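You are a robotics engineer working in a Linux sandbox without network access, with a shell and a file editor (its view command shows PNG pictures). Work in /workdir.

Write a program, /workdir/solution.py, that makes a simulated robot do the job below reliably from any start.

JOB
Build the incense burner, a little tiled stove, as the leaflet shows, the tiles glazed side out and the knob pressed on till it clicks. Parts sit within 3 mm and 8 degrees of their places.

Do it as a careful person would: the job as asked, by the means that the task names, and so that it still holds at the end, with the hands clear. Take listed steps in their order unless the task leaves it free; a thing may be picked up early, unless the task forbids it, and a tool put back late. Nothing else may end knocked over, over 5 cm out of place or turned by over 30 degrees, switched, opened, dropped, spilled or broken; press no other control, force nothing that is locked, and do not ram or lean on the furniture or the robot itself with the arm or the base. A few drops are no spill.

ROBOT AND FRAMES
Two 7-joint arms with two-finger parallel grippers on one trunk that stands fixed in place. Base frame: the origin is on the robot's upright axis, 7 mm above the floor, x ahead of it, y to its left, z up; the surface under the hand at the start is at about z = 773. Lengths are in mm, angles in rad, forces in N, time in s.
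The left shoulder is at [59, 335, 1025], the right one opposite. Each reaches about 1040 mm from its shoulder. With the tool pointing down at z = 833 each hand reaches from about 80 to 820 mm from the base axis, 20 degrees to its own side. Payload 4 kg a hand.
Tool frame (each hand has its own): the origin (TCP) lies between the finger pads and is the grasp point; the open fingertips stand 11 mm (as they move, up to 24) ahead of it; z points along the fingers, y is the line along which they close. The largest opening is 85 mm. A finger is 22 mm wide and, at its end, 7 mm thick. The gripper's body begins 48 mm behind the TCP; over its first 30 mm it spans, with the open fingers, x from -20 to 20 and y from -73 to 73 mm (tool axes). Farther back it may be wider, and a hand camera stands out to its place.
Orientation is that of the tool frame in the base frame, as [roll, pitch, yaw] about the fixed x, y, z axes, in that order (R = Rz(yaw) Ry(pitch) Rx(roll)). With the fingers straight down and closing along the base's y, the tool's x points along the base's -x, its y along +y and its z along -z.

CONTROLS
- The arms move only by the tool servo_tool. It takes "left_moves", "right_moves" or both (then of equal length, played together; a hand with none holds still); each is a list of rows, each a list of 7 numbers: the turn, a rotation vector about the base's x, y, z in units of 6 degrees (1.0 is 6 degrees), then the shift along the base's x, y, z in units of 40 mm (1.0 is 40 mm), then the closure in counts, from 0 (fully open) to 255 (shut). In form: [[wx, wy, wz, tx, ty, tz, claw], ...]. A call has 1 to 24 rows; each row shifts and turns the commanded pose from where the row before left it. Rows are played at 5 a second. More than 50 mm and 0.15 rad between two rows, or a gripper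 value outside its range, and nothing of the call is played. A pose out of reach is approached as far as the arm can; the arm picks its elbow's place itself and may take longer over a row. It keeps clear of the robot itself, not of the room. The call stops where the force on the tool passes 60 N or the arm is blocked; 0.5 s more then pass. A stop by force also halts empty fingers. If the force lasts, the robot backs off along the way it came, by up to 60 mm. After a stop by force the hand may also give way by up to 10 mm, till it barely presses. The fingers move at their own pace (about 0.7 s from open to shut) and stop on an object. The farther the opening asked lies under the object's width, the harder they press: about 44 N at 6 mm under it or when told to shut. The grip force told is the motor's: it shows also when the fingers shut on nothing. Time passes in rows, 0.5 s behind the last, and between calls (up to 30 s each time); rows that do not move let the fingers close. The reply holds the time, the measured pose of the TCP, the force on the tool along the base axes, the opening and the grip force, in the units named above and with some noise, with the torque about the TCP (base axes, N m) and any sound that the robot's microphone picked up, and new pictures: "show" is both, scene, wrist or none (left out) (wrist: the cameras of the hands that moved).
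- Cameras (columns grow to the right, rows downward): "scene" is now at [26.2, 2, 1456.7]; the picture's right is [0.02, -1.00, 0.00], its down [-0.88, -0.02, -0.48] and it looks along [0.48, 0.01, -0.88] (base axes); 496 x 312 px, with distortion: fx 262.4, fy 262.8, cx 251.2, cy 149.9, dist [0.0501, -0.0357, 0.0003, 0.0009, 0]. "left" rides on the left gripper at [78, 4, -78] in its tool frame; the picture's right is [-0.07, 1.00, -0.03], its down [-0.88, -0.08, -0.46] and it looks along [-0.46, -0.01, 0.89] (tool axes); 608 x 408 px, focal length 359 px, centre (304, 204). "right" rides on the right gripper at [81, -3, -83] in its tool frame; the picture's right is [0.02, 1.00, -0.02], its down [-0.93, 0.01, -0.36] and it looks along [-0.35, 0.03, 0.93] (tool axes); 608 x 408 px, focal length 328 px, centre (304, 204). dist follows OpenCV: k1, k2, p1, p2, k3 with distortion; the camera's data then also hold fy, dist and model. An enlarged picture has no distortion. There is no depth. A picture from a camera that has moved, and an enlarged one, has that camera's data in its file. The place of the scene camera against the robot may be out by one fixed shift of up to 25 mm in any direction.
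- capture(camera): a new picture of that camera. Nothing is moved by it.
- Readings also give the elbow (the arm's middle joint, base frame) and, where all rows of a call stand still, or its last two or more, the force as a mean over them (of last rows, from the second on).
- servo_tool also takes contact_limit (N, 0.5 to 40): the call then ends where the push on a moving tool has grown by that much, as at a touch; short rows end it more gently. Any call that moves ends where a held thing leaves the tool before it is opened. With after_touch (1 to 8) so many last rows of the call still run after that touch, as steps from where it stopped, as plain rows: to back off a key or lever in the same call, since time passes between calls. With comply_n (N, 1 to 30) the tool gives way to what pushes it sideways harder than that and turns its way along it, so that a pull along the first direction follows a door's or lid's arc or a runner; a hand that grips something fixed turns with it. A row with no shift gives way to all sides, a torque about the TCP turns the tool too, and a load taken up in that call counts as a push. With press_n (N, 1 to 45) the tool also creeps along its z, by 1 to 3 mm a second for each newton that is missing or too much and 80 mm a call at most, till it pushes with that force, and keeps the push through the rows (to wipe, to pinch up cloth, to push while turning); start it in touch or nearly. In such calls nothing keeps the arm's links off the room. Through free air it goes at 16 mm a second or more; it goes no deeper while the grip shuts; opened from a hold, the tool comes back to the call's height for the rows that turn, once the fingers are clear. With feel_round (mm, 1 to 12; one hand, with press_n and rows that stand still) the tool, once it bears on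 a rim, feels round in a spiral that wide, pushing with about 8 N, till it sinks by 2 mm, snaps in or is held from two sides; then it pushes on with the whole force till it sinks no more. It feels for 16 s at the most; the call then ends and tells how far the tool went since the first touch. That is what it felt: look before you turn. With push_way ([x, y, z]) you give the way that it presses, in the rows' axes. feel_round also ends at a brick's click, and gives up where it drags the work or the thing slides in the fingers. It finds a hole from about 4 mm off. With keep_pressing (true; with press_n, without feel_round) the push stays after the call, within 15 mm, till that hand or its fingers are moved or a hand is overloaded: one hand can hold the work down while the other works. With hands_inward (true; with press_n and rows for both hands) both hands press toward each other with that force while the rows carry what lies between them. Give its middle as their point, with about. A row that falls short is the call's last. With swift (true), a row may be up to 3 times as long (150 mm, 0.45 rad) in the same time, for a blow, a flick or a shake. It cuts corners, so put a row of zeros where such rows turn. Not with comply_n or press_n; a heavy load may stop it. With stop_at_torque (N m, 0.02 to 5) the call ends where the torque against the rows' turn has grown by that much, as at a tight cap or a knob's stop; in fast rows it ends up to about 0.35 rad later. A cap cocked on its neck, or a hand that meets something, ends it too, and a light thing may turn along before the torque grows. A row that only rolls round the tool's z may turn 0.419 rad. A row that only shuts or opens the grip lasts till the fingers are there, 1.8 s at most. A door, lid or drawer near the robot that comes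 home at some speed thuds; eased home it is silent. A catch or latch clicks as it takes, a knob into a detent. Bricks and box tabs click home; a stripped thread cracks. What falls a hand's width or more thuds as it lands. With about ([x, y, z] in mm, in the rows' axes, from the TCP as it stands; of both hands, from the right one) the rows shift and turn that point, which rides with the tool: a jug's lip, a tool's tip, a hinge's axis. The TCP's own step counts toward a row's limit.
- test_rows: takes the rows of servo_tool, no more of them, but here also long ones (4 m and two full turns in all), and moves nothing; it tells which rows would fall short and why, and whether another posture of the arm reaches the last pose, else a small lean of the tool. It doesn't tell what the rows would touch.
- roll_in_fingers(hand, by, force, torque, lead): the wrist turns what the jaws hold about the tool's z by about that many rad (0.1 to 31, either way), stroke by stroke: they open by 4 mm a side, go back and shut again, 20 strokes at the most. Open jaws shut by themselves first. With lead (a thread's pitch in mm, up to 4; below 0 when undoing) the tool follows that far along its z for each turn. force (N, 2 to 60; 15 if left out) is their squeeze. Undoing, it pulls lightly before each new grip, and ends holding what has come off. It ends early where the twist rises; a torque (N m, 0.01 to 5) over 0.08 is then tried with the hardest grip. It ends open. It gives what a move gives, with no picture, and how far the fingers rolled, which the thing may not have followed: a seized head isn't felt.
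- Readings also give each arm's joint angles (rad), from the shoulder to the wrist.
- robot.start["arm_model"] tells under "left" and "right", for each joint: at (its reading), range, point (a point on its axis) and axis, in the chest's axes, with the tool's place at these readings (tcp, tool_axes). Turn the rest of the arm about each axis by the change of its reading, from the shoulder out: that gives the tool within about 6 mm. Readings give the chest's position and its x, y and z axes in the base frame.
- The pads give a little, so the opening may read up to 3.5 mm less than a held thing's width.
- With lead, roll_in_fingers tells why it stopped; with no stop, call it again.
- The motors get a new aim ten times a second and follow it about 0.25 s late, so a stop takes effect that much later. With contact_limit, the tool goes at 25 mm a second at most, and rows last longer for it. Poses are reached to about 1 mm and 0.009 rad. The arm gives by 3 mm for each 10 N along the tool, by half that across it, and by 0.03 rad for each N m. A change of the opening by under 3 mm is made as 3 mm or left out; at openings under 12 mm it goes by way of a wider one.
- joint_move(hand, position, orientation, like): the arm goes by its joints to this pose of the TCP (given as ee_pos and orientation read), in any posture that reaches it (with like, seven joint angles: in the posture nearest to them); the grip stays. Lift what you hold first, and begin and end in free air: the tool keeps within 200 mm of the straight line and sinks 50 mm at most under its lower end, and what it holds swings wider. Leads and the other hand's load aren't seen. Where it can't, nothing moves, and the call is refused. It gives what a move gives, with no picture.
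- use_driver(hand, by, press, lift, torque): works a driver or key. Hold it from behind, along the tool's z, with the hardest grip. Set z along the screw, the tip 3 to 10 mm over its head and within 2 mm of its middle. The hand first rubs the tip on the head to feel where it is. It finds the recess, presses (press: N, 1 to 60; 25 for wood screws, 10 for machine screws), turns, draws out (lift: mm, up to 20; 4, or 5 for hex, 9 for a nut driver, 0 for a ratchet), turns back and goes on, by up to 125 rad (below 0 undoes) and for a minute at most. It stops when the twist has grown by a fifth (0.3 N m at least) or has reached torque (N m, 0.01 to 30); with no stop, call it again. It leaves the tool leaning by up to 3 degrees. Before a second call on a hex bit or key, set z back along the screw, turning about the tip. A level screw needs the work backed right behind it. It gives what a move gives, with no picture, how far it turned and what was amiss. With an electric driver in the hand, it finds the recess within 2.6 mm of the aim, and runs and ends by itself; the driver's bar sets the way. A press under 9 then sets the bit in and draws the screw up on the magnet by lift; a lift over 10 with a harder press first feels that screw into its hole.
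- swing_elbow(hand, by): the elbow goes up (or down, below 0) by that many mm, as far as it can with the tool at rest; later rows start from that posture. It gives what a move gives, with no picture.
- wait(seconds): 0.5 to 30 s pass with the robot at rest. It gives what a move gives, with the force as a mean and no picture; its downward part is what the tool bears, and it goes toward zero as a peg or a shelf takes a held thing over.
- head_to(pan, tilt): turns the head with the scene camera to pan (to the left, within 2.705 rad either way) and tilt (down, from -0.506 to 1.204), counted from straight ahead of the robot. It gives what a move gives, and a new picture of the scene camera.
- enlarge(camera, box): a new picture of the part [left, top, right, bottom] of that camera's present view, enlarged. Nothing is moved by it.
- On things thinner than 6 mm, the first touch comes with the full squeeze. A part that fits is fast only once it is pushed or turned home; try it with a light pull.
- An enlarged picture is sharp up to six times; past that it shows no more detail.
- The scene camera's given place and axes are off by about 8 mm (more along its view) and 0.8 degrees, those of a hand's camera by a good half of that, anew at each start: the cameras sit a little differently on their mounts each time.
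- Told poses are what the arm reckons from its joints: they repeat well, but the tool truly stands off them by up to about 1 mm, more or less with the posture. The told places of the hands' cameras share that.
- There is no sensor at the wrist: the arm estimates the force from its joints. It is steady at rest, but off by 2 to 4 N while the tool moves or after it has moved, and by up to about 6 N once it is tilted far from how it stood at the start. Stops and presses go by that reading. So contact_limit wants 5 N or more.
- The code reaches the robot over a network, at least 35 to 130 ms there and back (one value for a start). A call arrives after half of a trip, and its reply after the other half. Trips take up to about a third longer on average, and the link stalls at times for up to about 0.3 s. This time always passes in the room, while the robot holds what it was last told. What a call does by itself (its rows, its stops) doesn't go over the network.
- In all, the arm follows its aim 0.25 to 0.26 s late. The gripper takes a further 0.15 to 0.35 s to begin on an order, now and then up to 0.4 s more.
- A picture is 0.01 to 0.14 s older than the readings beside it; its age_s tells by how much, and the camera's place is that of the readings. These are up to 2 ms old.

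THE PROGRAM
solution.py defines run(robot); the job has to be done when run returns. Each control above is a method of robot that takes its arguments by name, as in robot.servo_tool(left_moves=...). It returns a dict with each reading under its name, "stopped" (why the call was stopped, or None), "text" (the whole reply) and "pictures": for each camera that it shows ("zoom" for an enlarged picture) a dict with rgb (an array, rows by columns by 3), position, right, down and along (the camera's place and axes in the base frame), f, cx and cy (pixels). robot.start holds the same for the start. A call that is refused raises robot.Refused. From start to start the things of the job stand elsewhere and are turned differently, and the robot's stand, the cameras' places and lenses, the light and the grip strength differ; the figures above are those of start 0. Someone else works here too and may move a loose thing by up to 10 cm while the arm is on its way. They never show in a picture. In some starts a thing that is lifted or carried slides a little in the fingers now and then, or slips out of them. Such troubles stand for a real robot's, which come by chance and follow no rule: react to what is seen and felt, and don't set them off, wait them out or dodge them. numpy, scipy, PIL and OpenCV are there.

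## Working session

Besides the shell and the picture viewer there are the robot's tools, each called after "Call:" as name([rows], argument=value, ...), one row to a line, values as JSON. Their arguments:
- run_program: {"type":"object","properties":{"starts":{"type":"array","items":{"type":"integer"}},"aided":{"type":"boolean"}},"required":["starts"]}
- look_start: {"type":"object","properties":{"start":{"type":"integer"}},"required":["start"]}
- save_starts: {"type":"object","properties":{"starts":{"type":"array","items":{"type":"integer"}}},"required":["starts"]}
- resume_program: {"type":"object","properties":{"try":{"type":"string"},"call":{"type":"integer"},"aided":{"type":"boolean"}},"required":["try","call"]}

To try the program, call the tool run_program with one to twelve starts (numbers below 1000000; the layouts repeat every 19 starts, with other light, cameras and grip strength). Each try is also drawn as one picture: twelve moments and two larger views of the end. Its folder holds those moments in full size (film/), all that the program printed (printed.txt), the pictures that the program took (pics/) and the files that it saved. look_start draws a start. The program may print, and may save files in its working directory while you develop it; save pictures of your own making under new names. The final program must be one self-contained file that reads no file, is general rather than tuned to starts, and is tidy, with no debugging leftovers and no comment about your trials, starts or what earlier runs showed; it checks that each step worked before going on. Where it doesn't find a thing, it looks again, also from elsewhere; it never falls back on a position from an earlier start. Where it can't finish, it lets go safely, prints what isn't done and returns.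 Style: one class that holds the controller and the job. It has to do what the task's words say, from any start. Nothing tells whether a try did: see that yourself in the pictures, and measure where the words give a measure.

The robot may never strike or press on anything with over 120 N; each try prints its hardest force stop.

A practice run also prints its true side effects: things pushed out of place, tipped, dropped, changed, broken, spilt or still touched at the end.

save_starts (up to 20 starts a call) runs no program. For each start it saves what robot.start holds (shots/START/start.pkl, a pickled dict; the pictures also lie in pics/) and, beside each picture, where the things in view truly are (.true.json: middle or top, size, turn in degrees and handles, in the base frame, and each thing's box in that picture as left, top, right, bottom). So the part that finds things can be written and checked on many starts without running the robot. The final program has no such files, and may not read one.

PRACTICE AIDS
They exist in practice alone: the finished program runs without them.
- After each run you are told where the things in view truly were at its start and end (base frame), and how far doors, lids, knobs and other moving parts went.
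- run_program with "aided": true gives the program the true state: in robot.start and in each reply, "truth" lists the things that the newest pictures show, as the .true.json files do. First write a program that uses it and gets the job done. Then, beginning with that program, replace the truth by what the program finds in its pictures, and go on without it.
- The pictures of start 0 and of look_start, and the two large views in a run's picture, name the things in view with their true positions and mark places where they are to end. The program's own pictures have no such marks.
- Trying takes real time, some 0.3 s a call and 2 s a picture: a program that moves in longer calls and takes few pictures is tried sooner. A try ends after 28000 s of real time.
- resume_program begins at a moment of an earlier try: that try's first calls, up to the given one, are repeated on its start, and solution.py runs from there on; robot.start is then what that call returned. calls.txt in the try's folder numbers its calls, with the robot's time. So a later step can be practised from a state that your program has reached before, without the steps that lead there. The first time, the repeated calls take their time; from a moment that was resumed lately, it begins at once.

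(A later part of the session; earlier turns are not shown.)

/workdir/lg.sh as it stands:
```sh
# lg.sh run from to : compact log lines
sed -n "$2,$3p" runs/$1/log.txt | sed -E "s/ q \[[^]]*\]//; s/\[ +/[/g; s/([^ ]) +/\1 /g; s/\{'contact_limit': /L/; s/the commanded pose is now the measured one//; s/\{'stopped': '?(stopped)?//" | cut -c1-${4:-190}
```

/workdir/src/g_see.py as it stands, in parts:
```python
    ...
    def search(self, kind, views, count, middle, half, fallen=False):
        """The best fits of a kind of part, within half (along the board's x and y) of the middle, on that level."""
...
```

```bash
cd /workdir && sh lg.sh 020_start83 770 870 170
```

```text
   . r #563 14 [549.28 -85.46 829.67] err [-0.38 0.46 -1.07] F [-1.7, -0.8, -2.4] gap 34.0 82.7 t 958.9 
   view 97 put
  sight_load #565 <right> <>
   = measure <fit dish q0.71 s0.82 c0.97 n108 v[-0.03 0.16 -0. 0. 0. 0. ] [540.79 -71.79 805.42] z[0. -0. 1.] y-58.0> 0.0s
  = sight_load 0.16 0.1s
   . r #566 3 [549.13 -85.53 811.67] err [0.17 0.23 -0.67] F [-1.6, 0.4, -1.2] gap 34.0 83.3 t 961.4 L8} 
   . r #567 8 [549.13 -85.53 798.35] err [0.37 -0.17 9.85] F [-0.2, -1.8, 2.1] gap 34.0 82.8 t 963.1 L7} "stopped in row 6 (right hand): the force on the tool changed by 
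   . r #568 1 [549.13 -85.53 808.2 ] err [0.47 -0.17 0. ] F [-0.6, -0.8, 0.2] gap 34.0 82.3 t 963.9 
   . r #569 1 [549.13 -85.53 808.2 ] err [0.37 -0.07 -0.1 ] F [-0.7, -0.9, -0.1] gap 46.4 0.1 t 965.0 
   . r #570 5 [549.13 -85.53 868.2 ] err [0.17 -0.37 -0.1 ] F [-1.7, -0.6, -2.7] gap 46.4 0.0 t 966.6 
   view 98 put
  = measure <fit dish q0.78 s0.89 c0.97 n120 v[0.59 -1.01 -0.02 0. 0. 0. ] [541.46 -72.55 784.4 ] z[0. 0. 1.] y-58.2> 0.0s
  = measure <fit dish q0.79 s0.89 c0.98 n120 v[2.16 -0.11 -0. 0. 0. 0. ] [541.33 -72.72 784.42] z[0. 0. 1.] y-58.2> 0.0s
  = measure <fit dish q0.78 s0.89 c0.97 n120 v[-1.03 -1.92 -0.03 0. -0. -0. ] [541.54 -72.41 784.39] z[0. 0. 1.] y-58.5> 0.0s
  = measure <fit dish q0.86 s0.98 c0.98 n120 v[-0.14 0.17 0.02 0. 0. -0. ] [541.4 -72.88 784.43] z[0. 0. 1.] y-58.4> 0.0s
 pick #572 <plan left <dish [541.4 -72.88 784.43] z[0. 0. 1.] y-58.4> to dish cost 0.6 w33.9 gap46 [0. 0. 31.99] z[0. 0. -1.] y180.0>
   . r #573 14 [390.2 -535.3 1054.9] err [-0.1 -0.4 -0.1] F [1.7, 0.3, -1.2] gap 46.4 0.0 t 971.5 
   . l #574 18 [541.42 -72.88 876.29] err [-0.12 -1.02 0.81] F [0.3, -2.4, 0.4] gap 46.0 0.0 t 975.8 
   view 99 pick
  = measure <fit dish q0.85 s0.97 c0.95 n121 v[-0.17 0.56 0.01 0. -0. -0. ] [541.25 -72.32 784.31] z[-0. -0. 1.] y121.5> 0.0s
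  = measure <fit dish q0.84 s0.97 c0.96 n121 v[-1.85 -0.38 0. -0. -0. -0. ] [541.27 -72.2 784.3 ] z[-0. 0. 1.] y121.5> 0.0s
  = measure <fit dish q0.84 s0.96 c0.95 n121 v[1.5 1.59 0.01 0. 0. -0. ] [541.21 -72.33 784.31] z[0. -0. 1.] y121.6> 0.0s
  = measure <fit dish q0.85 s0.98 c0.95 n121 v[-0.02 -0.01 0.01 0. -0. -0. ] [541.22 -72.32 784.32] z[-0. -0. 1.] y121.5> 0.0s
   . l #577 8 [541.42 -72.43 816.3 ] err [-0.32 -0.17 -0. ] F [0.1, -0.9, 0.3] gap 46.0 0.1 t 980.0 L8} 
   . l #578 1 [541.42 -72.43 816.3 ] err [-0.42 -0.37 0.4 ] F [0.1, -0.9, 0.5] gap 33.5 83.0 t 981.8 
   . l #579 5 [541.42 -72.43 876.3 ] err [-0.02 0.43 0.7 ] F [-0.8, -1.6, -1.2] gap 33.5 82.7 t 983.4 
 put #579 <left> <dish dish>
   . l #580 15 [539.44 138.52 950.85] err [-0.44 0.78 0.35] F [0.3, -1.1, -1.2] gap 33.5 83.3 t 987.0 
   view 100 put
  = measure_level <fit cornice q0.83 s0.96 c0.85 n187 v[2.58 0.31 -0. 0. 0. -0.01] [540.22 139.03 872.93] z[0. -0. 1.] y78.9> 0.2s
  sight_load #582 <left> <>
   = measure <fit dish q0.82 s0.99 c0.89 n100 v[-0.17 -0.12 -0.01 0. 0. -0. ] [539.4 139.19 918.96] z[0. -0. 1.] y34.6> 0.0s
  = sight_load 0.21 0.1s
   . l #583 3 [539.82 138.85 932.85] err [-0.02 -0.05 -0.85] F [0.2, 0.3, -0.2] gap 33.5 82.3 t 989.7 L8} 
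   . l #584 1 [539.82 138.85 932.85] err [0.08 -0.25 -0.05] F [0.3, -0.2, -0.8] gap 33.5 82.8 t 990.5 L8} 
   . l #585 12 [539.82 138.85 911.06] err [0.48 0.15 10.04] F [-1.4, -0.2, 0.7] gap 33.5 83.1 t 993.0 L7} "stopped in row 10 (left hand): the force on the tool changed by
   . l #586 1 [539.82 138.85 921.1 ] err [0.48 0.05 0. ] F [-1.1, -0.3, 0.3] gap 33.5 82.7 t 993.7 
   . l #587 1 [539.82 138.85 921.1 ] err [0.48 0.05 0. ] F [-0.5, -0.8, -0.1] gap 46.0 0.1 t 994.9 
   . l #588 5 [539.82 138.85 981.1 ] err [0.28 -0.35 0.4 ] F [-2.2, -1.4, -0.6] gap 46.0 0.0 t 996.5 
   view 101 put
  = measure <fit dish q0.84 s1.00 c0.97 n87 v[-0.43 -0.15 0.01 -0. 0. 0. ] [539.8 138.88 888.63] z[0. -0. 1.] y34.1> 0.0s
  = measure <fit dish q0.84 s1.00 c0.97 n87 v[-1.52 1.48 0.01 -0. -0. 0. ] [539.82 138.85 888.63] z[0. -0. 1.] y34.2> 0.0s
  = measure <fit dish q0.83 s0.99 c0.97 n87 v[0.62 -1.75 0. 0. 0. 0. ] [539.73 138.94 888.62] z[0. -0. 1.] y34.0> 0.0s
  = measure <fit dish q0.84 s1.00 c0.97 n87 v[-0.04 0.02 0.01 -0. 0. 0. ] [539.78 138.87 888.64] z[0. -0. 1.] y34.3> 0.0s
fill #590 <cone cone>
 pick #590 <plan left <cone [483.96 -219.76 784.96] z[0. -0. 1.] y-2.1> to cone cost 2.7 w13.0 gap25 [0. 0. 30.82] z[0. 0. -1.] y180.0>
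   . l #591 11 [484. -219.81 875.11] err [-0.6 -0.09 -0.01] F [-1.3, -1.2, 0.1] gap 25.2 0.0 t 1002.4 
   view 102 pick
  = measure <fit cone q0.82 s1.00 c0.90 n90 v[0.57 0.17 0. -0. 0. 0. ] [484.57 -219.64 784.3 ] z[0. 0. 1.] y28.0> 0.0s
  = measure <fit cone q0.82 s1.00 c0.90 n90 v[-0.36 1.93 0. -0. 0. 0. ] [484.57 -219.65 784.3 ] z[0. 0. 1.] y28.0> 0.0s
  = measure <fit cone q0.82 s1.00 c0.90 n90 v[1.5 -1.58 0. -0. 0. 0. ] [484.56 -219.63 784.3 ] z[0. 0. 1.] y28.1> 0.0s
  = measure <fit cone q0.82 s1.00 c0.90 n90 v[-0. 0.01 -0. -0. -0. 0. ] [484.57 -219.64 784.29] z[0. 0. 1.] y28.1> 0.0s
   . l #594 8 [484.46 -219.83 815.1 ] err [0.24 0.03 -0.6 ] F [-1.3, -2.2, -0.2] gap 25.2 0.0 t 1006.6 L8} 
   . l #595 1 [484.46 -219.83 815.1 ] err [0.24 0.03 -0.4 ] F [-1.2, -2.1, 0.0] gap 12.8 26.4 t 1007.9 
   . l #596 5 [484.46 -219.83 875.1 ] err [-0.56 -0.27 -0.1 ] F [-0.4, -0.4, -2.4] gap 12.8 27.2 t 1009.5 
 put #596 <left> <cone cone>
   . l #597 11 [539.83 138.9 958.09] err [-0.53 -0.2 0.01] F [-0.5, -0.8, -0.4] gap 12.4 26.5 t 1012.4 
   view 103 put
  = measure_level <fit dish q0.72 s0.93 c0.93 n59 v[2.47 0.32 0. -0. 0. 0.01] [540.26 139.19 888.64] z[0. 0. 1.] y35.0> 0.1s
  sight_load #599 <left> <>
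   = measure <fit cone q0.67 s0.93 c0.80 n59 v[0. -0.04 0.01 -0. -0. 0. ] [539.79 138.62 926.19] z[-0. -0. 1.] y79.0> 0.0s
  = sight_load 1.13 0.0s
   . l #600 3 [540.53 140.33 940.09] err [0.97 -0.03 -0.29] F [-0.7, -1.9, 0.0] gap 12.4 26.5 t 1015.0 L8} 
   . l #601 1 [540.53 140.33 940.09] err [0.27 0.27 -0.19] F [-1.1, -2.3, 0.1] gap 12.4 25.9 t 1015.7 L8} 
   . l #602 11 [540.53 140.33 920.18] err [0.07 0.27 11.92] F [-1.6, -1.2, -0.4] gap 12.4 26.5 t 1018.0 L7} "stopped in row 9 (left hand): the force on the tool changed b
  correct_height #602 <left> 3.59
   . l #603 3 [540.53 140.33 944.5 ] err [-0.23 0.27 0.5 ] F [-0.2, -1.9, -0.9] gap 12.4 26.1 t 1019.2 
   . l #604 1 [541.19 142.78 944.5 ] err [0.01 -0.08 -0.2 ] F [-0.2, -1.1, -0.7] gap 12.4 26.6 t 1019.9 
   view 104 put
  = measure_level <fit dish q0.72 s0.96 c0.94 n50 v[-2.06 -0.3 0. -0. -0. 0. ] [540.2 138.89 888.64] z[-0. 0. 1.] y35.2> 0.1s
  sight_load #606 <left> <>
   = measure <fit cone q0.52 s0.75 c0.72 n59 v[0.5 -0.01 0.02 -0. -0. 0. ] [539.97 138.7 917.58] z[-0. -0. 1.] y80.0> 0.0s
  = sight_load 0.51 0.0s
   . l #607 2 [541.19 142.99 936.5 ] err [0.41 -0.39 1.3 ] F [0.1, -0.4, 4.7] gap 12.4 26.8 t 1022.1 L8} 
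   . l #608 1 [541.19 142.99 936.5 ] err [0.61 -0.19 1.3 ] F [1.1, -1.8, 4.7] gap 12.4 26.8 t 1022.9 L8} 
   . l #609 1 [541.19 142.99 936.5 ] err [0.41 -0.29 1.2 ] F [1.8, -1.5, 6.5] gap 12.4 26.7 t 1023.6 L8} 
   . l #610 12 [541.19 142.99 915.19] err [0.31 -1.09 19.51] F [-1.2, -1.2, 2.1] gap 12.8 27.1 t 1025.2 L7} "stopped in row 5 (left hand): the force on the tool changed b
  correct_height #610 <left> -2.60
   . l #611 3 [541.19 142.99 947.11] err [-0.09 0.71 -0.11] F [-1.2, 1.3, -1.0] gap 12.8 26.5 t 1026.4 
   . l #612 1 [540.72 141.22 947.11] err [-0.52 0.18 -0.01] F [-0.2, -0.5, -0.7] gap 12.8 26.2 t 1027.2 
   view 105 put
  = measure_level <fit dish q0.71 s1.00 c0.95 n40 v[0.9 3.1 0. -0. 0. 0. ] [541.1 141.99 888.64] z[0. 0. 1.] y35.3> 0.1s
  sight_load #614 <left> <>
   = measure <fit cone q0.21 s0.38 c0.39 n63 v[-0.07 -0.03 -0. -0. 0. -0. ] [539.23 139.13 917.86] z[0. -0.01 1. ] y80.2> 0.0s
   = improve <fit cone q0.65 s0.98 c0.59 n66 v[0.05 0.55 -0.6 0.05 -0.02 -0.01] [540.26 144.51 918.41] z[-0.08 -0.43 0.9 ] y79.5> 0.2s
  = sight_load 5.94 0.2s
   . l #615 5 [542.94 151.45 945.74] err [0.16 -0.45 0.16] F [-0.1, 0.7, -0.5] gap 12.8 26.6 t 1030.1 L8} 
   view 106 put
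  = measure_level <fit dish q0.71 s1.00 c0.92 n41 v[-0.12 -0.31 0. 0. 0. -0. ] [540.98 141.68 888.64] z[0. -0. 1.] y35.1> 0.1s
  sight_load #617 <left> <>
   = measure <fit cone q0.68 s1.00 c0.66 n59 v[-0. -0.08 0. 0. -0. 0. ] [541.39 141.7 917.65] z[-0. -0. 1.] y80.4> 0.0s
  = sight_load 0.09 0.0s
   . l #618 2 [542.64 150.26 937.74] err [-0.04 0.34 0.06] F [0.7, -0.2, 0.4] gap 12.8 26.9 t 1032.3 L8} 
   . l #619 12 [542.64 150.26 917.58] err [-0.54 0.74 14.52] F [-0.2, -1.7, 0.5] gap 12.8 26.6 t 1034.4 L7} "stopped in row 7 (left hand): the force on the tool changed b
  correct_height #619 <left> 1.24
   . l #620 3 [542.64 150.26 944.5 ] err [-0.34 0.44 0.7 ] F [0.0, -1.8, -0.2] gap 12.8 26.7 t 1035.6 
   . l #621 1 [542.86 151.34 944.5 ] err [-0.56 0.76 0.5 ] F [-0.2, -1.4, 0.1] gap 12.8 26.6 t 1036.3 
   view 107 put
  = measure_level <fit dish q0.71 s1.00 c0.94 n41 v[0.12 0.06 0. 0. 0. 0. ] [541.1 141.74 888.64] z[0. -0. 1.] y35.2> 0.1s
  sight_load #623 <left> <>
   = measure <fit cone q0.71 s0.99 c0.73 n66 v[-0.01 0.05 0.01 -0. -0. -0. ] [540.56 142.21 918.38] z[-0. -0. 1.] y80.4> 0.0s
```

```bash
cd /workdir && cat src/b_models.py | sed -n 60,194p
```

```text
    "dish": [lathe([(16.75, 0), (17.5, 0.75), (17.5, 16.85), (16.75, 17.6)], BRASS),
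             lathe([(8.7, 17.75), (8.7, 17.85)], BRASS, 24)],
    "cone": [lathe([(6.7, 0), (6.7, 12.8), (1.5, 23.4)], BROWN, 24)],
    "dome": [lathe([(27.5, 0), (27.4, 22), (25.7, 32), (21.4, 40), (15, 45.5), (5, 48.5)], WHITE),
             lathe([(2.9, 48), (2.9, 55.5), (1.9, 57)], BRASS, 16)],
    "knob": [lathe([(7.8, 0), (7.8, 8.3)], GREEN, 24),
             lathe([(6.7, 8.3), (7.95, 12.6), (6.6, 17), (2.8, 21.2)], GREEN, 24)],
}
KIT = {"cornice": 1, "dome": 1, "bench": 2, "dish": 1, "tile": 12, "cone": 1, "knob": 1}
# The turn about z after which a part looks the same; round parts have none.
PERIODS = {"tile": 2 * np.pi, "door": 2 * np.pi, "bench": np.pi, "cornice": np.pi}
# The parts that have play in their seats.
LOOSE_FITTING = ("cornice", "dish", "cone", "dome")
# How a part may stand, and how it may lie after a fall: its upward direction and the colour it shows.
RESTS = {"tile": [(Z, GREEN)], "door": [(Z, GREEN)], "cornice": [(Z, GREEN)],
         "bench": [(Z, RED), (unit(Z + 0.2 * Y), RED)], "dish": [(Z, BRASS), (unit(Z + 0.5 * X), BRASS)],
         "cone": [(Z, BROWN), (X, BROWN)], "dome": [(Z, WHITE), (unit(Z + 0.25 * X), WHITE)],
         "knob": [(X, GREEN), (Z, GREEN)]}
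FALLS = {"tile": [(-Y, GREEN), (Y, TAN), (X, GREEN)], "door": [(-Y, DARK), (Y, TAN), (X, GREEN), (-X, GREEN)],
         "cornice": [(unit(Z + 0.2 * X), GREEN), (unit(Z + 0.3 * Y), GREEN)],
         "bench": [(X, RED), (Y, RED), (-Z, TAN)], "dish": [(X, BRASS), (-Z, BRASS)],
         "cone": [(unit(X + Z), BROWN)], "dome": [(X, WHITE), (unit(X - Z), WHITE)], "knob": []}
# Half a finger pad's outline: how far each corner is from its middle line, and behind its tip.
PAD_OUTLINE = ((11, 37.5), (11, 3.5), (9.5, 1.3), (7.3, 0))
# The ways to hold a part: the turn that takes its y to the fingers' closing line, its width there, the point
# between the pads, how far the fingertips reach past that point, the tool's pitches, and how much less it is liked.
BY_X, BY_Y, BY_Z = Z * np.pi / 2, Z * 0, X * np.pi / 2
SLIGHT, STEEP, SQUARE = (0, 0.14, 0.28, 0.42), (0.55, 0.7, 0.8, 0.9, 1.05), (1.3, 1.57, 1.85)
TILE_HOLDS = [(BY_Y, 8, (x, 0, 34), inset, SLIGHT[:3], 0.1 * abs(x) + cost)
              for x in (-4, 0, 4) for inset, cost in ((10.5, 0), (7.5, 0.8), (5.5, 1.5))]
TILE_HOLDS += [(BY_Y, 8, (x, 0, 33), 8, STEEP + SLIGHT[3:], 4) for x in (-13, 0, 13)]
TILE_HOLDS += [(BY_X, 44.8, (0, y, 22), 0, STEEP + SLIGHT[:1] + SQUARE[1:2], 4) for y in (-5.5, -4.5, -2, 2, 4.5, 5.5)]
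TILE_HOLDS += [(closing, width, (0, y, 20.6) + aside * along, 0, pitches, 8 + 0.2 * abs(aside))
               for closing, width, along, pitches in ((BY_X, 44.8, Z, SQUARE[1:2]), (BY_Z, TILE_HEIGHT, X, (0, np.pi)))
               for y in (-2, 2) for aside in (-14, -7, 0, 7, 14)]


def lying_holds(kind, radius):
    """Holds on a small round part that lies on its side, all as deep as the board allows.

    The first are aslant, to stand it up. The others are for tight places: off its middle, end to end, or askew.
    """
    def corner(lean):
        return max(x * np.sin(lean) - back * np.cos(lean) for x, back in PAD_OUTLINE)

    holds = []
    for pitch in STEEP:
        inset = (radius - 0.7 - corner(np.pi / 2 - pitch)) / np.sin(pitch)
        holds.append((BY_Y, 2 * radius, (0, 0, 0.5 + inset * np.cos(pitch) + corner(pitch)), inset, [pitch], 2))
    for (angle, cost), aside in product(((0, 2), (90, 4), (30, 7), (-30, 7), (60, 7), (-60, 7)), (-8, -4.5, 0, 4.5, 8)):
        closing = X * np.radians(angle)
        across = np.vstack([points for points, _ in SOLIDS[kind]]) @ rot(closing) @ Y
        width = np.ptp(across)
        point = rot(closing) @ (0, across.min() + width / 2, 9 * np.cos(closing[0]) + aside)
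        for pitches, spare, extra in (([1.57], 1, 0), ([1.25, 1.9], 3.5, 16), ([0.9, 2.25], 5, 20)):
            holds.append((closing, width, point, radius - spare, pitches, cost + extra + 0.04 * aside ** 2))
    return holds


HOLDS = {"tile": TILE_HOLDS, "door": TILE_HOLDS,
         "bench": [(BY_Y, 60.6, (0, 0, 26), 9, SLIGHT, 0), (BY_X, 23.2, (0, 0, 26), 7, SLIGHT, 0.8),
                   (BY_Y, 60.6, (0, 0, 24), 3, STEEP + SQUARE + (2.2, 2.36, 2.5, np.pi), 3),
                   (BY_X, 23.2, (0, 0, 26), 7, STEEP + SQUARE, 3), (BY_Y, 5.75, (0, 21.5, 8), 5, (1.57, np.pi), 8)],
         "cornice": [(Z * k * np.pi / 8, 44.2, (0, 0, 21), 4.3 - 8 * pitch, [pitch], 5 * pitch)
                     for k in range(8) for pitch in SLIGHT[:3]],
         "dish": [(BY_Y, 35, (0, 0, 14), 5.5, SLIGHT, 0), (BY_Y, 35, (0, 0, 14), 3, SLIGHT, 4),
                  (BY_Y, 35, (0, 0, 10), 2, STEEP + SQUARE + (2.36, np.pi), 3)],
         "dome": [(BY_Y, 55, (0, 0, 17), 8, SLIGHT, 0), (BY_Y, 55, (0, 0, 17), 4, SLIGHT, 1.5),
                  (BY_Y, 55, (0, 0, 18), 7, STEEP + SQUARE, 3)],
         "cone": [(BY_Y, 13.4, (x, 0, 10), inset, SLIGHT, 0.3 * abs(x) + cost)
                  for x in (-5, 0, 5) for inset, cost in ((4, 0), (2, 5))] + lying_holds("cone", 6.7),
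         "knob": [(BY_Y, 15.7, (0, 0, 9), 5.5, SLIGHT[:2], 0)] + lying_holds("knob", 7.85)}


def seat_list():
    """The leaflet's steps: name, kind, what it sits on, place and yaw there, and the depth of its way in."""
    half, end = POST_PITCH / 2, POST_PITCH
    bays = [("front left", -half, -half, 0), ("front right", half, -half, 0), ("right", end, 0, 1),
            ("back right", half, half, 2), ("back left", -half, half, 2), ("left", -end, 0, 3)]
    seats = [(f"{name} bench", "bench", "frame", (x, STOVE_Y, BASE_TOP - 5.2), 0, 5.2)
             for name, x in (("left", -85), ("right", 85))]
    for row, z in (("lower", BASE_TOP), ("upper", BASE_TOP + TILE_HEIGHT)):
        for name, x, y, quarters in bays:
            kind = "door" if (row, name) == ("lower", "front left") else "tile"
            place = x, STOVE_Y + y, z
            seats.append((f"{row} {name} {kind}", kind, "frame", place, quarters * np.pi / 2, POST_TOP - z))
    return seats + [("cornice", "cornice", "frame", (0, STOVE_Y, POST_TOP - CORNICE_PLUG), 0, CORNICE_PLUG),
                    ("dish", "dish", "cornice", (0, 0, CORNICE_TOP), 0, 8.1),
                    ("cone", "cone", "dish", (0, 0, 11.3), 0, 6.3),
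                    ("dome", "dome", "cornice", (0, 0, CORNICE_TOP), 0, 33.0),
                    ("knob", "knob", "dome", (0, 0, 48.5), 0, 8.5)]


# ---------------------------------------------------------------- the hand, in its tool frame

def fingertip(gap):
    """How far the fingertips stand ahead of the TCP at this opening."""
    return 11 + np.sqrt(57.15 ** 2 - (gap / 2 - 5) ** 2) - np.sqrt(57.15 ** 2 - 37.5 ** 2)


def pad_solids(gap):
    tip = fingertip(gap)
    outline = [(side * x, tip - back) for side in (-1, 1) for x, back in PAD_OUTLINE]
    return [(np.array([(x, side * (gap / 2 + y), z) for x, z in outline for y in (0, 6.5)]), DARK) for side in (-1, 1)]


def finger_solids(gap):
    tip, inner = fingertip(gap), gap / 2
    links = [(7.5, [(inner + y, tip - back) for y in (6, 12.8) for back in (4.5, 38)]),
             (14.5, [(inner, tip - 37.5), (inner + 14, tip - 37.5), (inner + 33, tip - 44), (inner + 33, tip - 58),
                     (inner, tip - 58)]),
             (15.0, [(inner + 20, tip - 50), (inner + 33, tip - 48), (68, tip - 88), (68, tip - 106), (30, -100)]),
             (15.0, [(inner, tip - 44), (inner + 12, tip - 44), (19, -82), (7, -82)]),
             (19.5, [(0.62 * inner + y, tip - 63) for y in (2, 15)] + [(19, -82), (7, -82)])]
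    return pad_solids(gap) + [(np.array([(x, side * y, z) for y, z in outline for x in (-half, half)]), DARK)
                              for half, outline in links for side in (-1, 1)]


# The pads' bright side faces, which the camera sees, with the fingers fully open.
PAD_FACES = [box((11.75, 11.85), (side * 43.67, side * 48.73), (-27.4, 6.4), GREY) for side in (-1, 1)]
BODY_SOLIDS = [(np.array([(x, s * y, z) for x in (-20, 20) for s in (-1, 1)
                          for y, z in ((22, -48), (43, -82), (43, -98))], float), DARK),
               lathe([(22, -88), (39, -98), (47, -150), (50, -350)], DARK, 12),
               box((-60, -30), (-20, 20), (-125, -78), DARK),
               box((56, 112), (-28, 28), (-122, -62), DARK),
               box((30, 90), (-52, 52), (-170, -108), DARK)]


@cache
def hand_model(gap):
    """The fingers as a shape, and points all over the hand, at an opening in whole mm."""
    fingers = make_shape(finger_solids(gap), spacing=6, skin_spacing=9)
    body = make_shape(BODY_SOLIDS, spacing=14, skin_spacing=16)
    return Record(fingers=fingers, points=np.vstack([fingers.corners, fingers.edge, fingers.skin,
                                                     body.corners, body.edge[body.flatness < 0.6], body.skin]))
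```

```bash
cd /workdir && cat > t54.py <<'E'
import glob,re,collections
R=collections.defaultdict(list)
for f in sorted(glob.glob('runs/01[3-9]_*/log.txt')+glob.glob('runs/02*_*/log.txt')):
    L=open(f).read().split('\n'); cur=None
    for l in L:
        m=re.match(r' *put #\d+ <(\w+)> <(.*)>',l)
        if m: cur=[f.split('/')[1],m.group(2),[]]; R[m.group(2).split()[-1]].append(cur); continue
        if re.match(r' *(pick|fill|recover)',l): cur=None
        if cur and "'contact_limit': 7" in l:
            e=re.search(r'err \[([^\]]*)\]',l).group(1).split()
            cur[2].append(round(float(e[2])-10,1))
for k,v in R.items():
    print(k,len(v),'first',sorted(c[2][0] for c in v if c[2]) if k not in('tile','spot') else '')
    for c in v:
        if len(c[2])>1: print('    ',c)
E
python t54.py | cut -c1-400
```

```text
bench 87 first [-6.3, -5.7, -5.4, -5.3, -5.3, -5.3, -5.1, -5.1, -5.0, -4.4, -4.4, -4.3, -3.1, -2.6, -2.5, -2.1, -1.2, -0.8, -0.7, -0.7, -0.6, -0.6, -0.5, -0.5, -0.5, -0.5, -0.4, -0.4, -0.4, -0.3, -0.3, -0.3, -0.2, -0.2, -0.2, -0.2, -0.1, -0.1, -0.1, -0.0, -0.0, -0.0, 0.1, 0.1, 0.2, 0.2, 0.2, 0.2, 0.3, 0.3, 0.4, 0.4, 0.5, 0.7, 0.7, 0.8, 0.8, 1.2, 2.2, 3.1, 3.1, 3.5, 3.6, 3.7, 3.8, 4.7, 6.1, 7.9, 8.
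     ['013_start0', 'right bench bench', [-0.6, -5.0]]
     ['013_start1', 'left bench bench', [-2.5, -2.6, -1.7, -2.6, -1.4, -6.6]]
     ['013_start3', 'right bench bench', [0.7, 0.8, -3.5, 1.1, 1.0, 1.7, -3.3, 1.1]]
     ['013_start4', 'right bench bench', [-0.2, -4.7]]
     ['013_start5', 'left bench bench', [-2.1, -5.4]]
     ['013_start5', 'right bench bench', [-3.1, 1.6, -2.4, 2.7, 0.8, -2.7, 1.2, 1.3]]
     ['013_start5', 'right bench bench', [-2.6, -3.0, -3.3, 1.3, -3.0, 0.7, 2.1, -2.4]]
     ['015_start21', 'left bench bench', [6.1, 0.5]]
     ['015_start25', 'right bench bench', [8.5, 5.5, 4.7, 2.6, 5.0, 6.9, 5.5, 5.2, 2.4]]
     ['015_start26', 'right bench bench', [7.9, -0.1]]
     ['015_start27', 'left bench bench', [3.1, 4.6, 4.9, 4.4, 9.2, -0.8]]
     ['017_start64', 'left bench bench', [3.7, 4.5, 5.4, 5.4, -0.4]]
     ['018_start40', 'right bench bench', [3.5, 0.9]]
     ['018_start44', 'left bench bench', [3.6, 1.3]]
     ['018_start57', 'left bench bench', [3.8, 4.9, 0.6]]
     ['019_start63', 'right bench bench', [2.2, 10.4, 4.8, -0.2]]
     ['019_start84', 'left bench bench', [3.1, 0.6]]
     ['020_start83', 'left bench bench', [4.7, 0.6]]
door 35 first [-7.0, -6.8, -6.8, -6.7, -5.4, -5.3, -4.9, -4.8, -0.7, -0.7, -0.7, -0.6, -0.6, -0.6, -0.6, -0.3, -0.3, -0.3, -0.2, -0.2, -0.2, -0.2, -0.2, -0.1, -0.0, 0.1, 0.1, 1.7, 83.4, 84.9]
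     ['018_start40', 'lower front left door door', [83.4, -0.3]]
     ['018_start44', 'lower front left door door', [84.9, 84.3, 0.8]]
tile 362 first 
     ['013_start0', 'lower front right tile tile', [72.5, 72.1, 72.6, 72.1, 72.9, 71.6, 73.4, 72.2]]
     ['013_start0', 'lower right tile tile', [72.3, 71.2, 71.4, 70.8, 71.4, 71.1, 72.2, -10.0]]
     ['013_start0', 'upper back right tile tile', [33.5, -6.1]]
     ['013_start1', 'lower back left tile tile', [-3.9, -4.9]]
     ['013_start4', 'upper left tile tile', [-0.9, -5.3]]
     ['017_start64', 'lower left tile tile', [21.1, 21.3, 79.1, 21.5, 22.4, 21.7, 81.0, 21.7, 22.3]]
     ['017_start64', 'lower left tile tile', [20.6, 20.7, 21.1, 21.3, 21.2, 20.8, 79.7, 21.9, 21.1]]
     ['017_start64', 'lower left tile tile', [20.8, 20.6, 79.2, 21.4, 21.9, 22.0, 80.8, 22.1, 21.9]]
     ['017_start64', 'lower left tile tile', [22.9, 21.9, 80.5, 22.2, 21.7, 21.9, 80.1, 22.5, 21.9]]
     ['017_start64', 'lower left tile tile', [21.5, 21.0, 79.9, 21.6, 21.2, 22.0, 79.5, 21.4, 21.5]]
     ['017_start65', 'lower left tile tile', [4.6, -0.3]]
     ['018_start40', 'upper right tile tile', [3.9, 3.2, 3.7, 3.8, 2.4, 3.2, 3.6, 3.2, 3.0]]
     ['020_start63', 'lower back right tile tile', [6.1, 0.8]]
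spot 122 first 
cornice 35 first [-6.8, -6.1, -5.8, -5.6, -5.6, -5.5, -5.3, -0.5, -0.4, -0.4, -0.3, -0.3, -0.2, -0.2, -0.2, -0.1, 0.1, 0.2, 0.2, 0.3, 0.3, 0.3, 0.5, 0.6, 0.8, 0.8, 0.9, 1.0]
     ['013_start0', 'cornice cornice', [0.8, 1.1, -0.4, -4.0]]
dish 32 first [-7.0, -6.7, -6.3, -5.5, -5.4, -5.1, -4.4, -4.1, -1.0, -0.8, -0.5, -0.4, -0.4, -0.1, -0.1, -0.1, -0.0, 0.0, 0.1, 0.4, 0.4, 0.5, 0.7, 1.0, 1.3, 1.3, 1.3]
     ['017_start64', 'dish dish', [1.3, 0.1]]
cone 35 first [-5.3, -5.2, -5.2, -5.2, -5.0, -4.9, -4.8, -4.7, -1.9, -0.8, -0.6, -0.5, -0.4, -0.3, -0.2, -0.1, 0.1, 0.1, 0.2, 0.3, 0.4, 0.5, 0.5, 0.8, 1.9, 2.9, 12.0]
     ['015_start21', 'cone cone', [-1.9, -0.3]]
     ['017_start41', 'cone cone', [2.9, -0.1]]
     ['020_start60', 'cone cone', [12.0, 5.4, 5.9, 6.2, 5.9, 5.6, 5.5, 5.7, 5.6]]
     ['020_start83', 'cone cone', [1.9, 9.5, 4.5, 5.7, 6.0, 5.9, 6.2, 7.4, 4.0]]
dome 31 first [-6.2, -6.1, -5.6, -5.5, -5.1, -5.1, -4.5, -3.5, -1.1, -1.1, -0.8, -0.7, -0.6, -0.6, -0.6, -0.4, -0.3, -0.3, -0.3, -0.3, 0.1, 0.1, 0.1, 0.2, 0.2, 0.9]
knob 23 first [-4.5, -3.4, -3.2, -3.0, -2.5, -1.9, 0.9, 1.1, 1.1, 1.3, 1.4, 1.6, 1.6, 1.6, 1.9, 1.9, 1.9, 2.1, 2.3, 2.3, 2.4, 2.6, 2.9]
```

```bash
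cd /workdir && sh lg.sh 020_start60 760 800 170; echo ...; sh lg.sh 020_start60 950 997 170
```

```text
 !! fill the cone slipped from the left hand
recover #576
fill #577 <cone cone>
 find_again #577 <cone> [401.25 76.08 908.57] z[0. 0. 1.] y-63.7
   . l #578 16 [389.8 535.5 1054.8] err [-0.7 1.2 -1. ] F [-0.9, -2.0, -1.0] gap 0.0 34.8 t 940.9 
   . r #579 13 [364.16 -63.22 984.27] err [-1.06 0.02 0.43] F [1.0, -0.3, -0.9] gap 84.8 0.0 t 944.3 
   view 99 find_again
   . r #585 7 [331.91 -156.54 952.6 ] err [-0.31 -0.86 0.2 ] F [-2.0, 1.3, -2.4] gap 84.8 0.0 t 948.4 
   view 100 find_again
   . r #591 7 [401.13 -153.35 957.19] err [-0.83 -0.55 -0.09] F [-0.8, -1.2, -1.7] gap 84.8 0.1 t 952.0 
   view 101 find_again
  = measure <fit cone q0.00 s0.00 c0.00 n0 v[0. 0. 0. 0. 0. 0.] [401.25 76.08 908.57] z[0. 0. 1.] y-63.7> 0.0s
  = search [] 3.1s
  = search [<fit cone q0.61 s0.67 c0.91 n294 v[0.03 0.01 0. -0. 0.01 -0. ] [365.79 -77.98 804.78] z[0.08 -0. 1. ] y-0.4>] 9.8s
 pick #596 <plan left <cone [365.79 -77.98 804.78] z[0.08 -0. 1. ] y-0.4> to cone cost 1.9 w13.4 gap25 [0. 0. 31.] z[0. 0. -1.] y180.0>
   . r #597 11 [390.3 -535.3 1054.8] err [-1. -1.2 0.2] F [0.8, 1.2, -2.0] gap 84.8 0.1 t 970.1 
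   . l #598 18 [366.72 -78.04 895.74] err [-0.22 -0.26 -0.04] F [-0.7, -0.8, 0.7] gap 24.8 0.1 t 974.4 
   view 102 pick
  = measure <fit cone q0.68 s0.80 c0.92 n114 v[-0.07 -0.37 0. -0. -0. -0. ] [366.66 -78.41 804.74] z[-0. 0. 1.] y-0.4> 0.0s
  = measure <fit cone q0.68 s0.80 c0.92 n114 v[-0.05 1.61 0. 0. -0. 0. ] [366.65 -78.42 804.74] z[-0. -0. 1.] y-0.4> 0.0s
  = measure <fit cone q0.68 s0.80 c0.92 n114 v[-0.08 -2.36 0. -0. -0. -0. ] [366.66 -78.4 804.74] z[-0. 0. 1.] y-0.5> 0.0s
  = measure <fit cone q0.71 s0.83 c0.92 n114 v[0.02 -0.02 0. -0. -0. -0. ] [366.68 -78.41 804.74] z[-0. 0. 1.] y-0.5> 0.0s
   . l #601 7 [366.5 -78.13 835.74] err [0.2 0.13 -0.04] F [0.9, -0.2, -1.3] gap 24.8 0.1 t 979.5 L8} 
   . l #602 1 [366.5 -78.13 835.74] err [0.4 -0.37 0.96] F [0.6, -0.3, 1.6] gap 13.5 20.3 t 980.7 
   . l #603 5 [366.5 -78.13 895.74] err [0.2 -0.27 0.76] F [-1.8, 0.0, -3.3] gap 13.5 20.1 t 982.5 
 put #603 <left> <cone cone>
   . l #604 8 [401.47 76.31 968.82] err [-0.17 0.09 0.38] F [-1.2, -0.9, -1.5] gap 13.5 20.2 t 984.8 
   view 103 put
  = measure_level <fit dish q0.81 s0.99 c0.88 n93 v[-1.3 0. -0. 0. 0. 0. ] [401.95 76.08 897.27] z[0. -0. 1.] y-63.5> 0.1s
  sight_load #606 <left> <>
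   = measure <fit cone q0.28 s0.39 c0.70 n72 v[0.07 -0.05 0.01 0. -0. 0. ] [400.8 75.94 937.38] z[0. -0.01 1. ] y11.2> 0.0s
   = improve <fit cone q0.44 s0.58 c0.74 n83 v[2.79 0.57 0.88 -0.01 -0.01 0. ] [399.19 74.82 938.89] z[-0.03 0.03 1. ] y11.0> 0.3s
  = sight_load 1.07 0.4s
   . l #607 3 [403.75 76.01 950.79] err [0.35 0.09 0.91] F [-0.5, 0.3, 0.1] gap 13.5 20.9 t 987.9 L8} 
   . l #608 1 [403.75 76.01 950.79] err [-0.05 -0.41 0.81] F [-1.4, 1.0, 1.4] gap 13.5 20.2 t 988.7 L8} 
   . l #609 1 [403.75 76.01 950.79] err [0.15 -0.71 0.81] F [-1.5, 0.9, 2.1] gap 13.5 20.2 t 989.5 L8} 
   . l #610 12 [403.75 76.01 929.69] err [0.15 -0.81 22.01] F [0.3, 0.1, -0.9] gap 13.5 20.5 t 990.9 L7} "stopped in row 4 (left hand): the force on the tool changed by a
  correct_height #610 <left> -5.31
   . l #611 3 [403.75 76.01 964.09] err [-0.45 0.09 -0.39] F [0.3, 0.4, -4.3] gap 13.5 20.1 t 992.1 
   . l #612 1 [400.03 74.91 964.09] err [-0.03 -0.61 -0.49] F [-0.7, 0.0, -3.3] gap 13.5 19.7 t 992.9 
   view 104 put
...
  = measure <fit cone q0.73 s0.91 c0.80 n112 v[1.12 0.15 -0.02 -0. 0. -0. ] [437.3 196.49 796.41] z[-1. -0.07 -0. ] y19.3> 0.0s
  = measure <fit cone q0.73 s0.91 c0.80 n112 v[1.26 -1.84 -0.02 -0. 0. -0. ] [437.3 196.49 796.41] z[-1. -0.07 -0. ] y19.2> 0.0s
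  = measure <fit cone q0.74 s0.92 c0.80 n112 v[0.98 2.12 -0.02 -0. 0. -0. ] [437.3 196.48 796.41] z[-1. -0.07 -0. ] y19.4> 0.0s
  = measure <fit cone q0.73 s0.91 c0.79 n112 v[0.08 0.02 -0.01 -0. 0. -0. ] [437.38 196.49 796.4 ] z[-1. -0.07 -0. ] y19.5> 0.0s
 detour #717 [<cone [437.38 196.49 796.4 ] z[-1. -0.07 -0. ] y19.5>] <cone cone>
 = detour <plan right <cone [437.38 196.49 796.4 ] z[-1. -0.07 -0. ] y19.5> to free spot cost 11.4 w13.4 gap25 [19.32 0. 20.73] z[-0.87 0. -0.5 ] y180.0> 17.3s
 pick #717 <plan right <cone [437.38 196.49 796.4 ] z[-1. -0.07 -0. ] y19.5> to free spot cost 11.4 w13.4 gap25 [19.32 0. 20.73] z[-0.87 0. -0.5 ] y180.0>
   . r #719 30 [386.91 192.97 867.6 ] err [-0.71 0.23 0.3 ] F [0.1, 1.6, -1.7] gap 25.2 0.1 t 1164.7 
   view 120 pick
  = measure <fit cone q0.77 s0.90 c0.94 n110 v[0.65 -0.18 0.01 0. -0. 0. ] [438.02 196.31 796.25] z[-1. -0.07 -0. ] y-177.2> 0.0s
  = measure <fit cone q0.77 s0.90 c0.94 n110 v[0.5 1.79 0.01 0. -0. 0. ] [438.02 196.3 796.25] z[-1. -0.07 -0. ] y-176.9> 0.0s
  = measure <fit cone q0.78 s0.91 c0.94 n110 v[0.78 -2.15 0.01 0. -0. -0. ] [438.02 196.31 796.25] z[-1. -0.07 -0. ] y-177.6> 0.0s
  = measure <fit cone q0.78 s0.91 c0.94 n110 v[0.03 -0.02 0. 0. -0. 0. ] [438.05 196.31 796.26] z[-1. -0.07 -0. ] y-177.3> 0.0s
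   . r #722 8 [417.49 194.61 815.63] err [-0.29 0.19 0.57] F [-3.7, 0.5, 0.1] gap 25.2 0.0 t 1169.2 L8} 
   . r #723 1 [417.49 194.61 815.63] err [-0.49 -0.31 0.97] F [-3.3, 0.1, 1.1] gap 12.8 16.5 t 1170.6 
   . r #724 5 [417.49 194.61 875.63] err [-0.09 -0.31 0.87] F [0.8, 1.6, -4.6] gap 12.8 16.7 t 1172.3 
 put #724 <right> <free spot>
  !! put no clear way for the right hand
 !! fill no clear way for the right hand
recover #724
 set_down #725 <right>
  put #725 <right> <free spot>
   !! put no clear way for the right hand
  !! set_down no clear way for the right hand
 !! recover no clear way for the right hand
recover #725
 set_down #726 <right>
  put #726 <right> <free spot>
   !! put no clear way for the right hand
  !! set_down no clear way for the right hand
 !! recover no clear way for the right hand
recover #726
 set_down #727 <right>
  put #727 <right> <free spot>
   !! put no clear way for the right hand
  !! set_down no clear way for the right hand
 !! recover no clear way for the right hand
recover #727
 set_down #728 <right>
  put #728 <right> <free spot>
   !! put no clear way for the right hand
  !! set_down no clear way for the right hand
 !! recover no clear way for the right hand
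 . r #729 19 [417.49 194.61 789.54] err [-0.19 -0.11 27.16] F [-0.5, 2.6, 0.8] gap 12.8 16.6 t 1193.1 L7} "stopped in row 15 (right hand): the force on the tool changed b
 . r #730 1 [417.49 194.61 816.7 ] err [-0.09 -0.11 0. ] F [-0.6, 2.6, 0.3] gap 12.8 16.7 t 1194.1 
 . r #731 1 [417.49 194.61 816.7 ] err [-0.09 -0.11 -0.1 ] F [-0.3, 2.7, 0.0] gap 23.2 0.1 t 1195.2 
 . r #732 5 [417.49 194.61 876.7 ] err [0.21 -0.41 -0.5 ] F [0.3, 0.9, -3.2] gap 23.2 0.1 t 1196.8 
 . r #733 22 [390.3 -535.3 1054.8] err [-0.4 -1.6 0. ] F [-0.6, -1.3, -0.2] gap 23.2 0.0 t 1202.1 
```

```bash
cd /workdir && cat t52.py; cat off.py; sed -n 966,968p runs/020_start60/log.txt | cut -c1-250;  grep -n '#724 5' runs/020_start60/log.txt | cut -c1-250
```

```text
from off import *
np.set_printoptions(precision=2,suppress=True,linewidth=200)
d='runs/019_start60'; S=records(d+'/states.pkl'); b=builder(d,S[-2][1]); seat=b.seats[1]
pl=b.detour(b.loose('bench'),seat); h=pl.hand; goal=pl.start.tool@pose(-LIFT*Z)
print(h.name,pl.cost,goal,posture(h.shoulder,pl.start.tool),[np.round(posture(h.shoulder,pose(Z*u)@goal),1) for u in (0,40,80,120,160)],b.joints(h),h.aim[:3,3])
for hh in (0,60,120,180):
  for sp in (0,-2*np.pi,2*np.pi):
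    g=pose(Z*hh)@goal; s=pose(Z*max(0,g[2,3]-h.aim[2,3]))@h.aim
    P=straight_path(s,g,sp); r=np.array([posture(h.shoulder,t) for t in P])
    print(hh,round(sp),r[:,0].min().round(),np.unwrap(r[:,1])[[0,-1]],min(b.clearance(apply(t,b.outline(h))) for t in P).round())
from devlib import *
import time,sys
exec(''.join(open(f).read() for f in sorted(glob.glob('/workdir/src/*.py'))))
Setback=RuntimeError
KIND={'model bench':'bench','stove tile':'tile','fire door tile':'tile','stove cornice':'cornice','incense dish':'dish','incense cone':'cone','stove dome':'dome','dome knob':'knob'}
def setup(s,tags=['survey']):
    c=pickle.load(open('tmp/cal.pkl','rb'))[s]; d=f'runs/009_start{s}'
    b=StoveBuilder(Record(start=pickle.load(open(d+'/start.pkl','rb'))))
    for h in b.hands: h.mount=c[h.name]
    V,_=loadviews(d,tags,{h.name:h for h in b.hands}); b.scale=c['scale']
    b.frame=b.add_thing('frame',c['F']); b.board=b.add_thing('board',c['B2']); b.add_thing('leaflet',c['B2'])
    return b,V
def show(b,kind,P,V,n=2,size=200,apart=()):
    sh=b.shape(kind); m=apply(P,sh.middle); R=[]
    for v in V:
        sc=b.screens(v,m,sh.radius,apart); k=len(visible_edges(v,sh,camera_from_base(v)@P,sc))
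        if k>5: R.append((k,v,sc))
    R.sort(key=lambda r:-r[0])
    return [draw(v,[(sh,camera_from_base(v)@P,sc)],2,crop=size) for k,v,sc in R[:n]]
def records(f):
    R=[]
    with open(f,'rb') as o:
        while True:
            try: R.append(pickle.load(o))
            except EOFError: return R
def builder(d,state=None,cls=None):
    b=(cls or StoveBuilder)(Record(start=pickle.load(open(d+'/start.pkl','rb'))))
    vars(b).update(pickle.loads(state or records(d+'/states.pkl')[-1][1]))
    for h in b.hands:
        if not hasattr(h,'pads'): h.pads=np.zeros(3)
    for s in b.seats:
        if not hasattr(s,'part'): s.part=None
    return b
def asview(b,r):
    v=Record(**r); v.hand=[h for h in b.hands if h.name==r['hand']][0]; v.rgb=cv2.imdecode(r['jpg'],1)[:,:,::-1].copy()
    v.tone=toned(v.rgb,len(v.rgb)>500); v.colours=None; return v
def at_view(d,n):
    r=[r for r in records(d+'/views.pkl') if r['n']==n][0]; b=builder(d,r['state']); return b,asview(b,r)
 put #724 <right> <free spot>
  !! put no clear way for the right hand
 !! fill no clear way for the right hand
965:   . r #724 5 [417.49 194.61 875.63] err [-0.09 -0.31  0.87] F [0.8, 1.6, -4.6] gap 12.8 16.7 q [ 0.9  0.9 -0.6  1.4  1.1  1.1  1.4] t 1172.3  
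```

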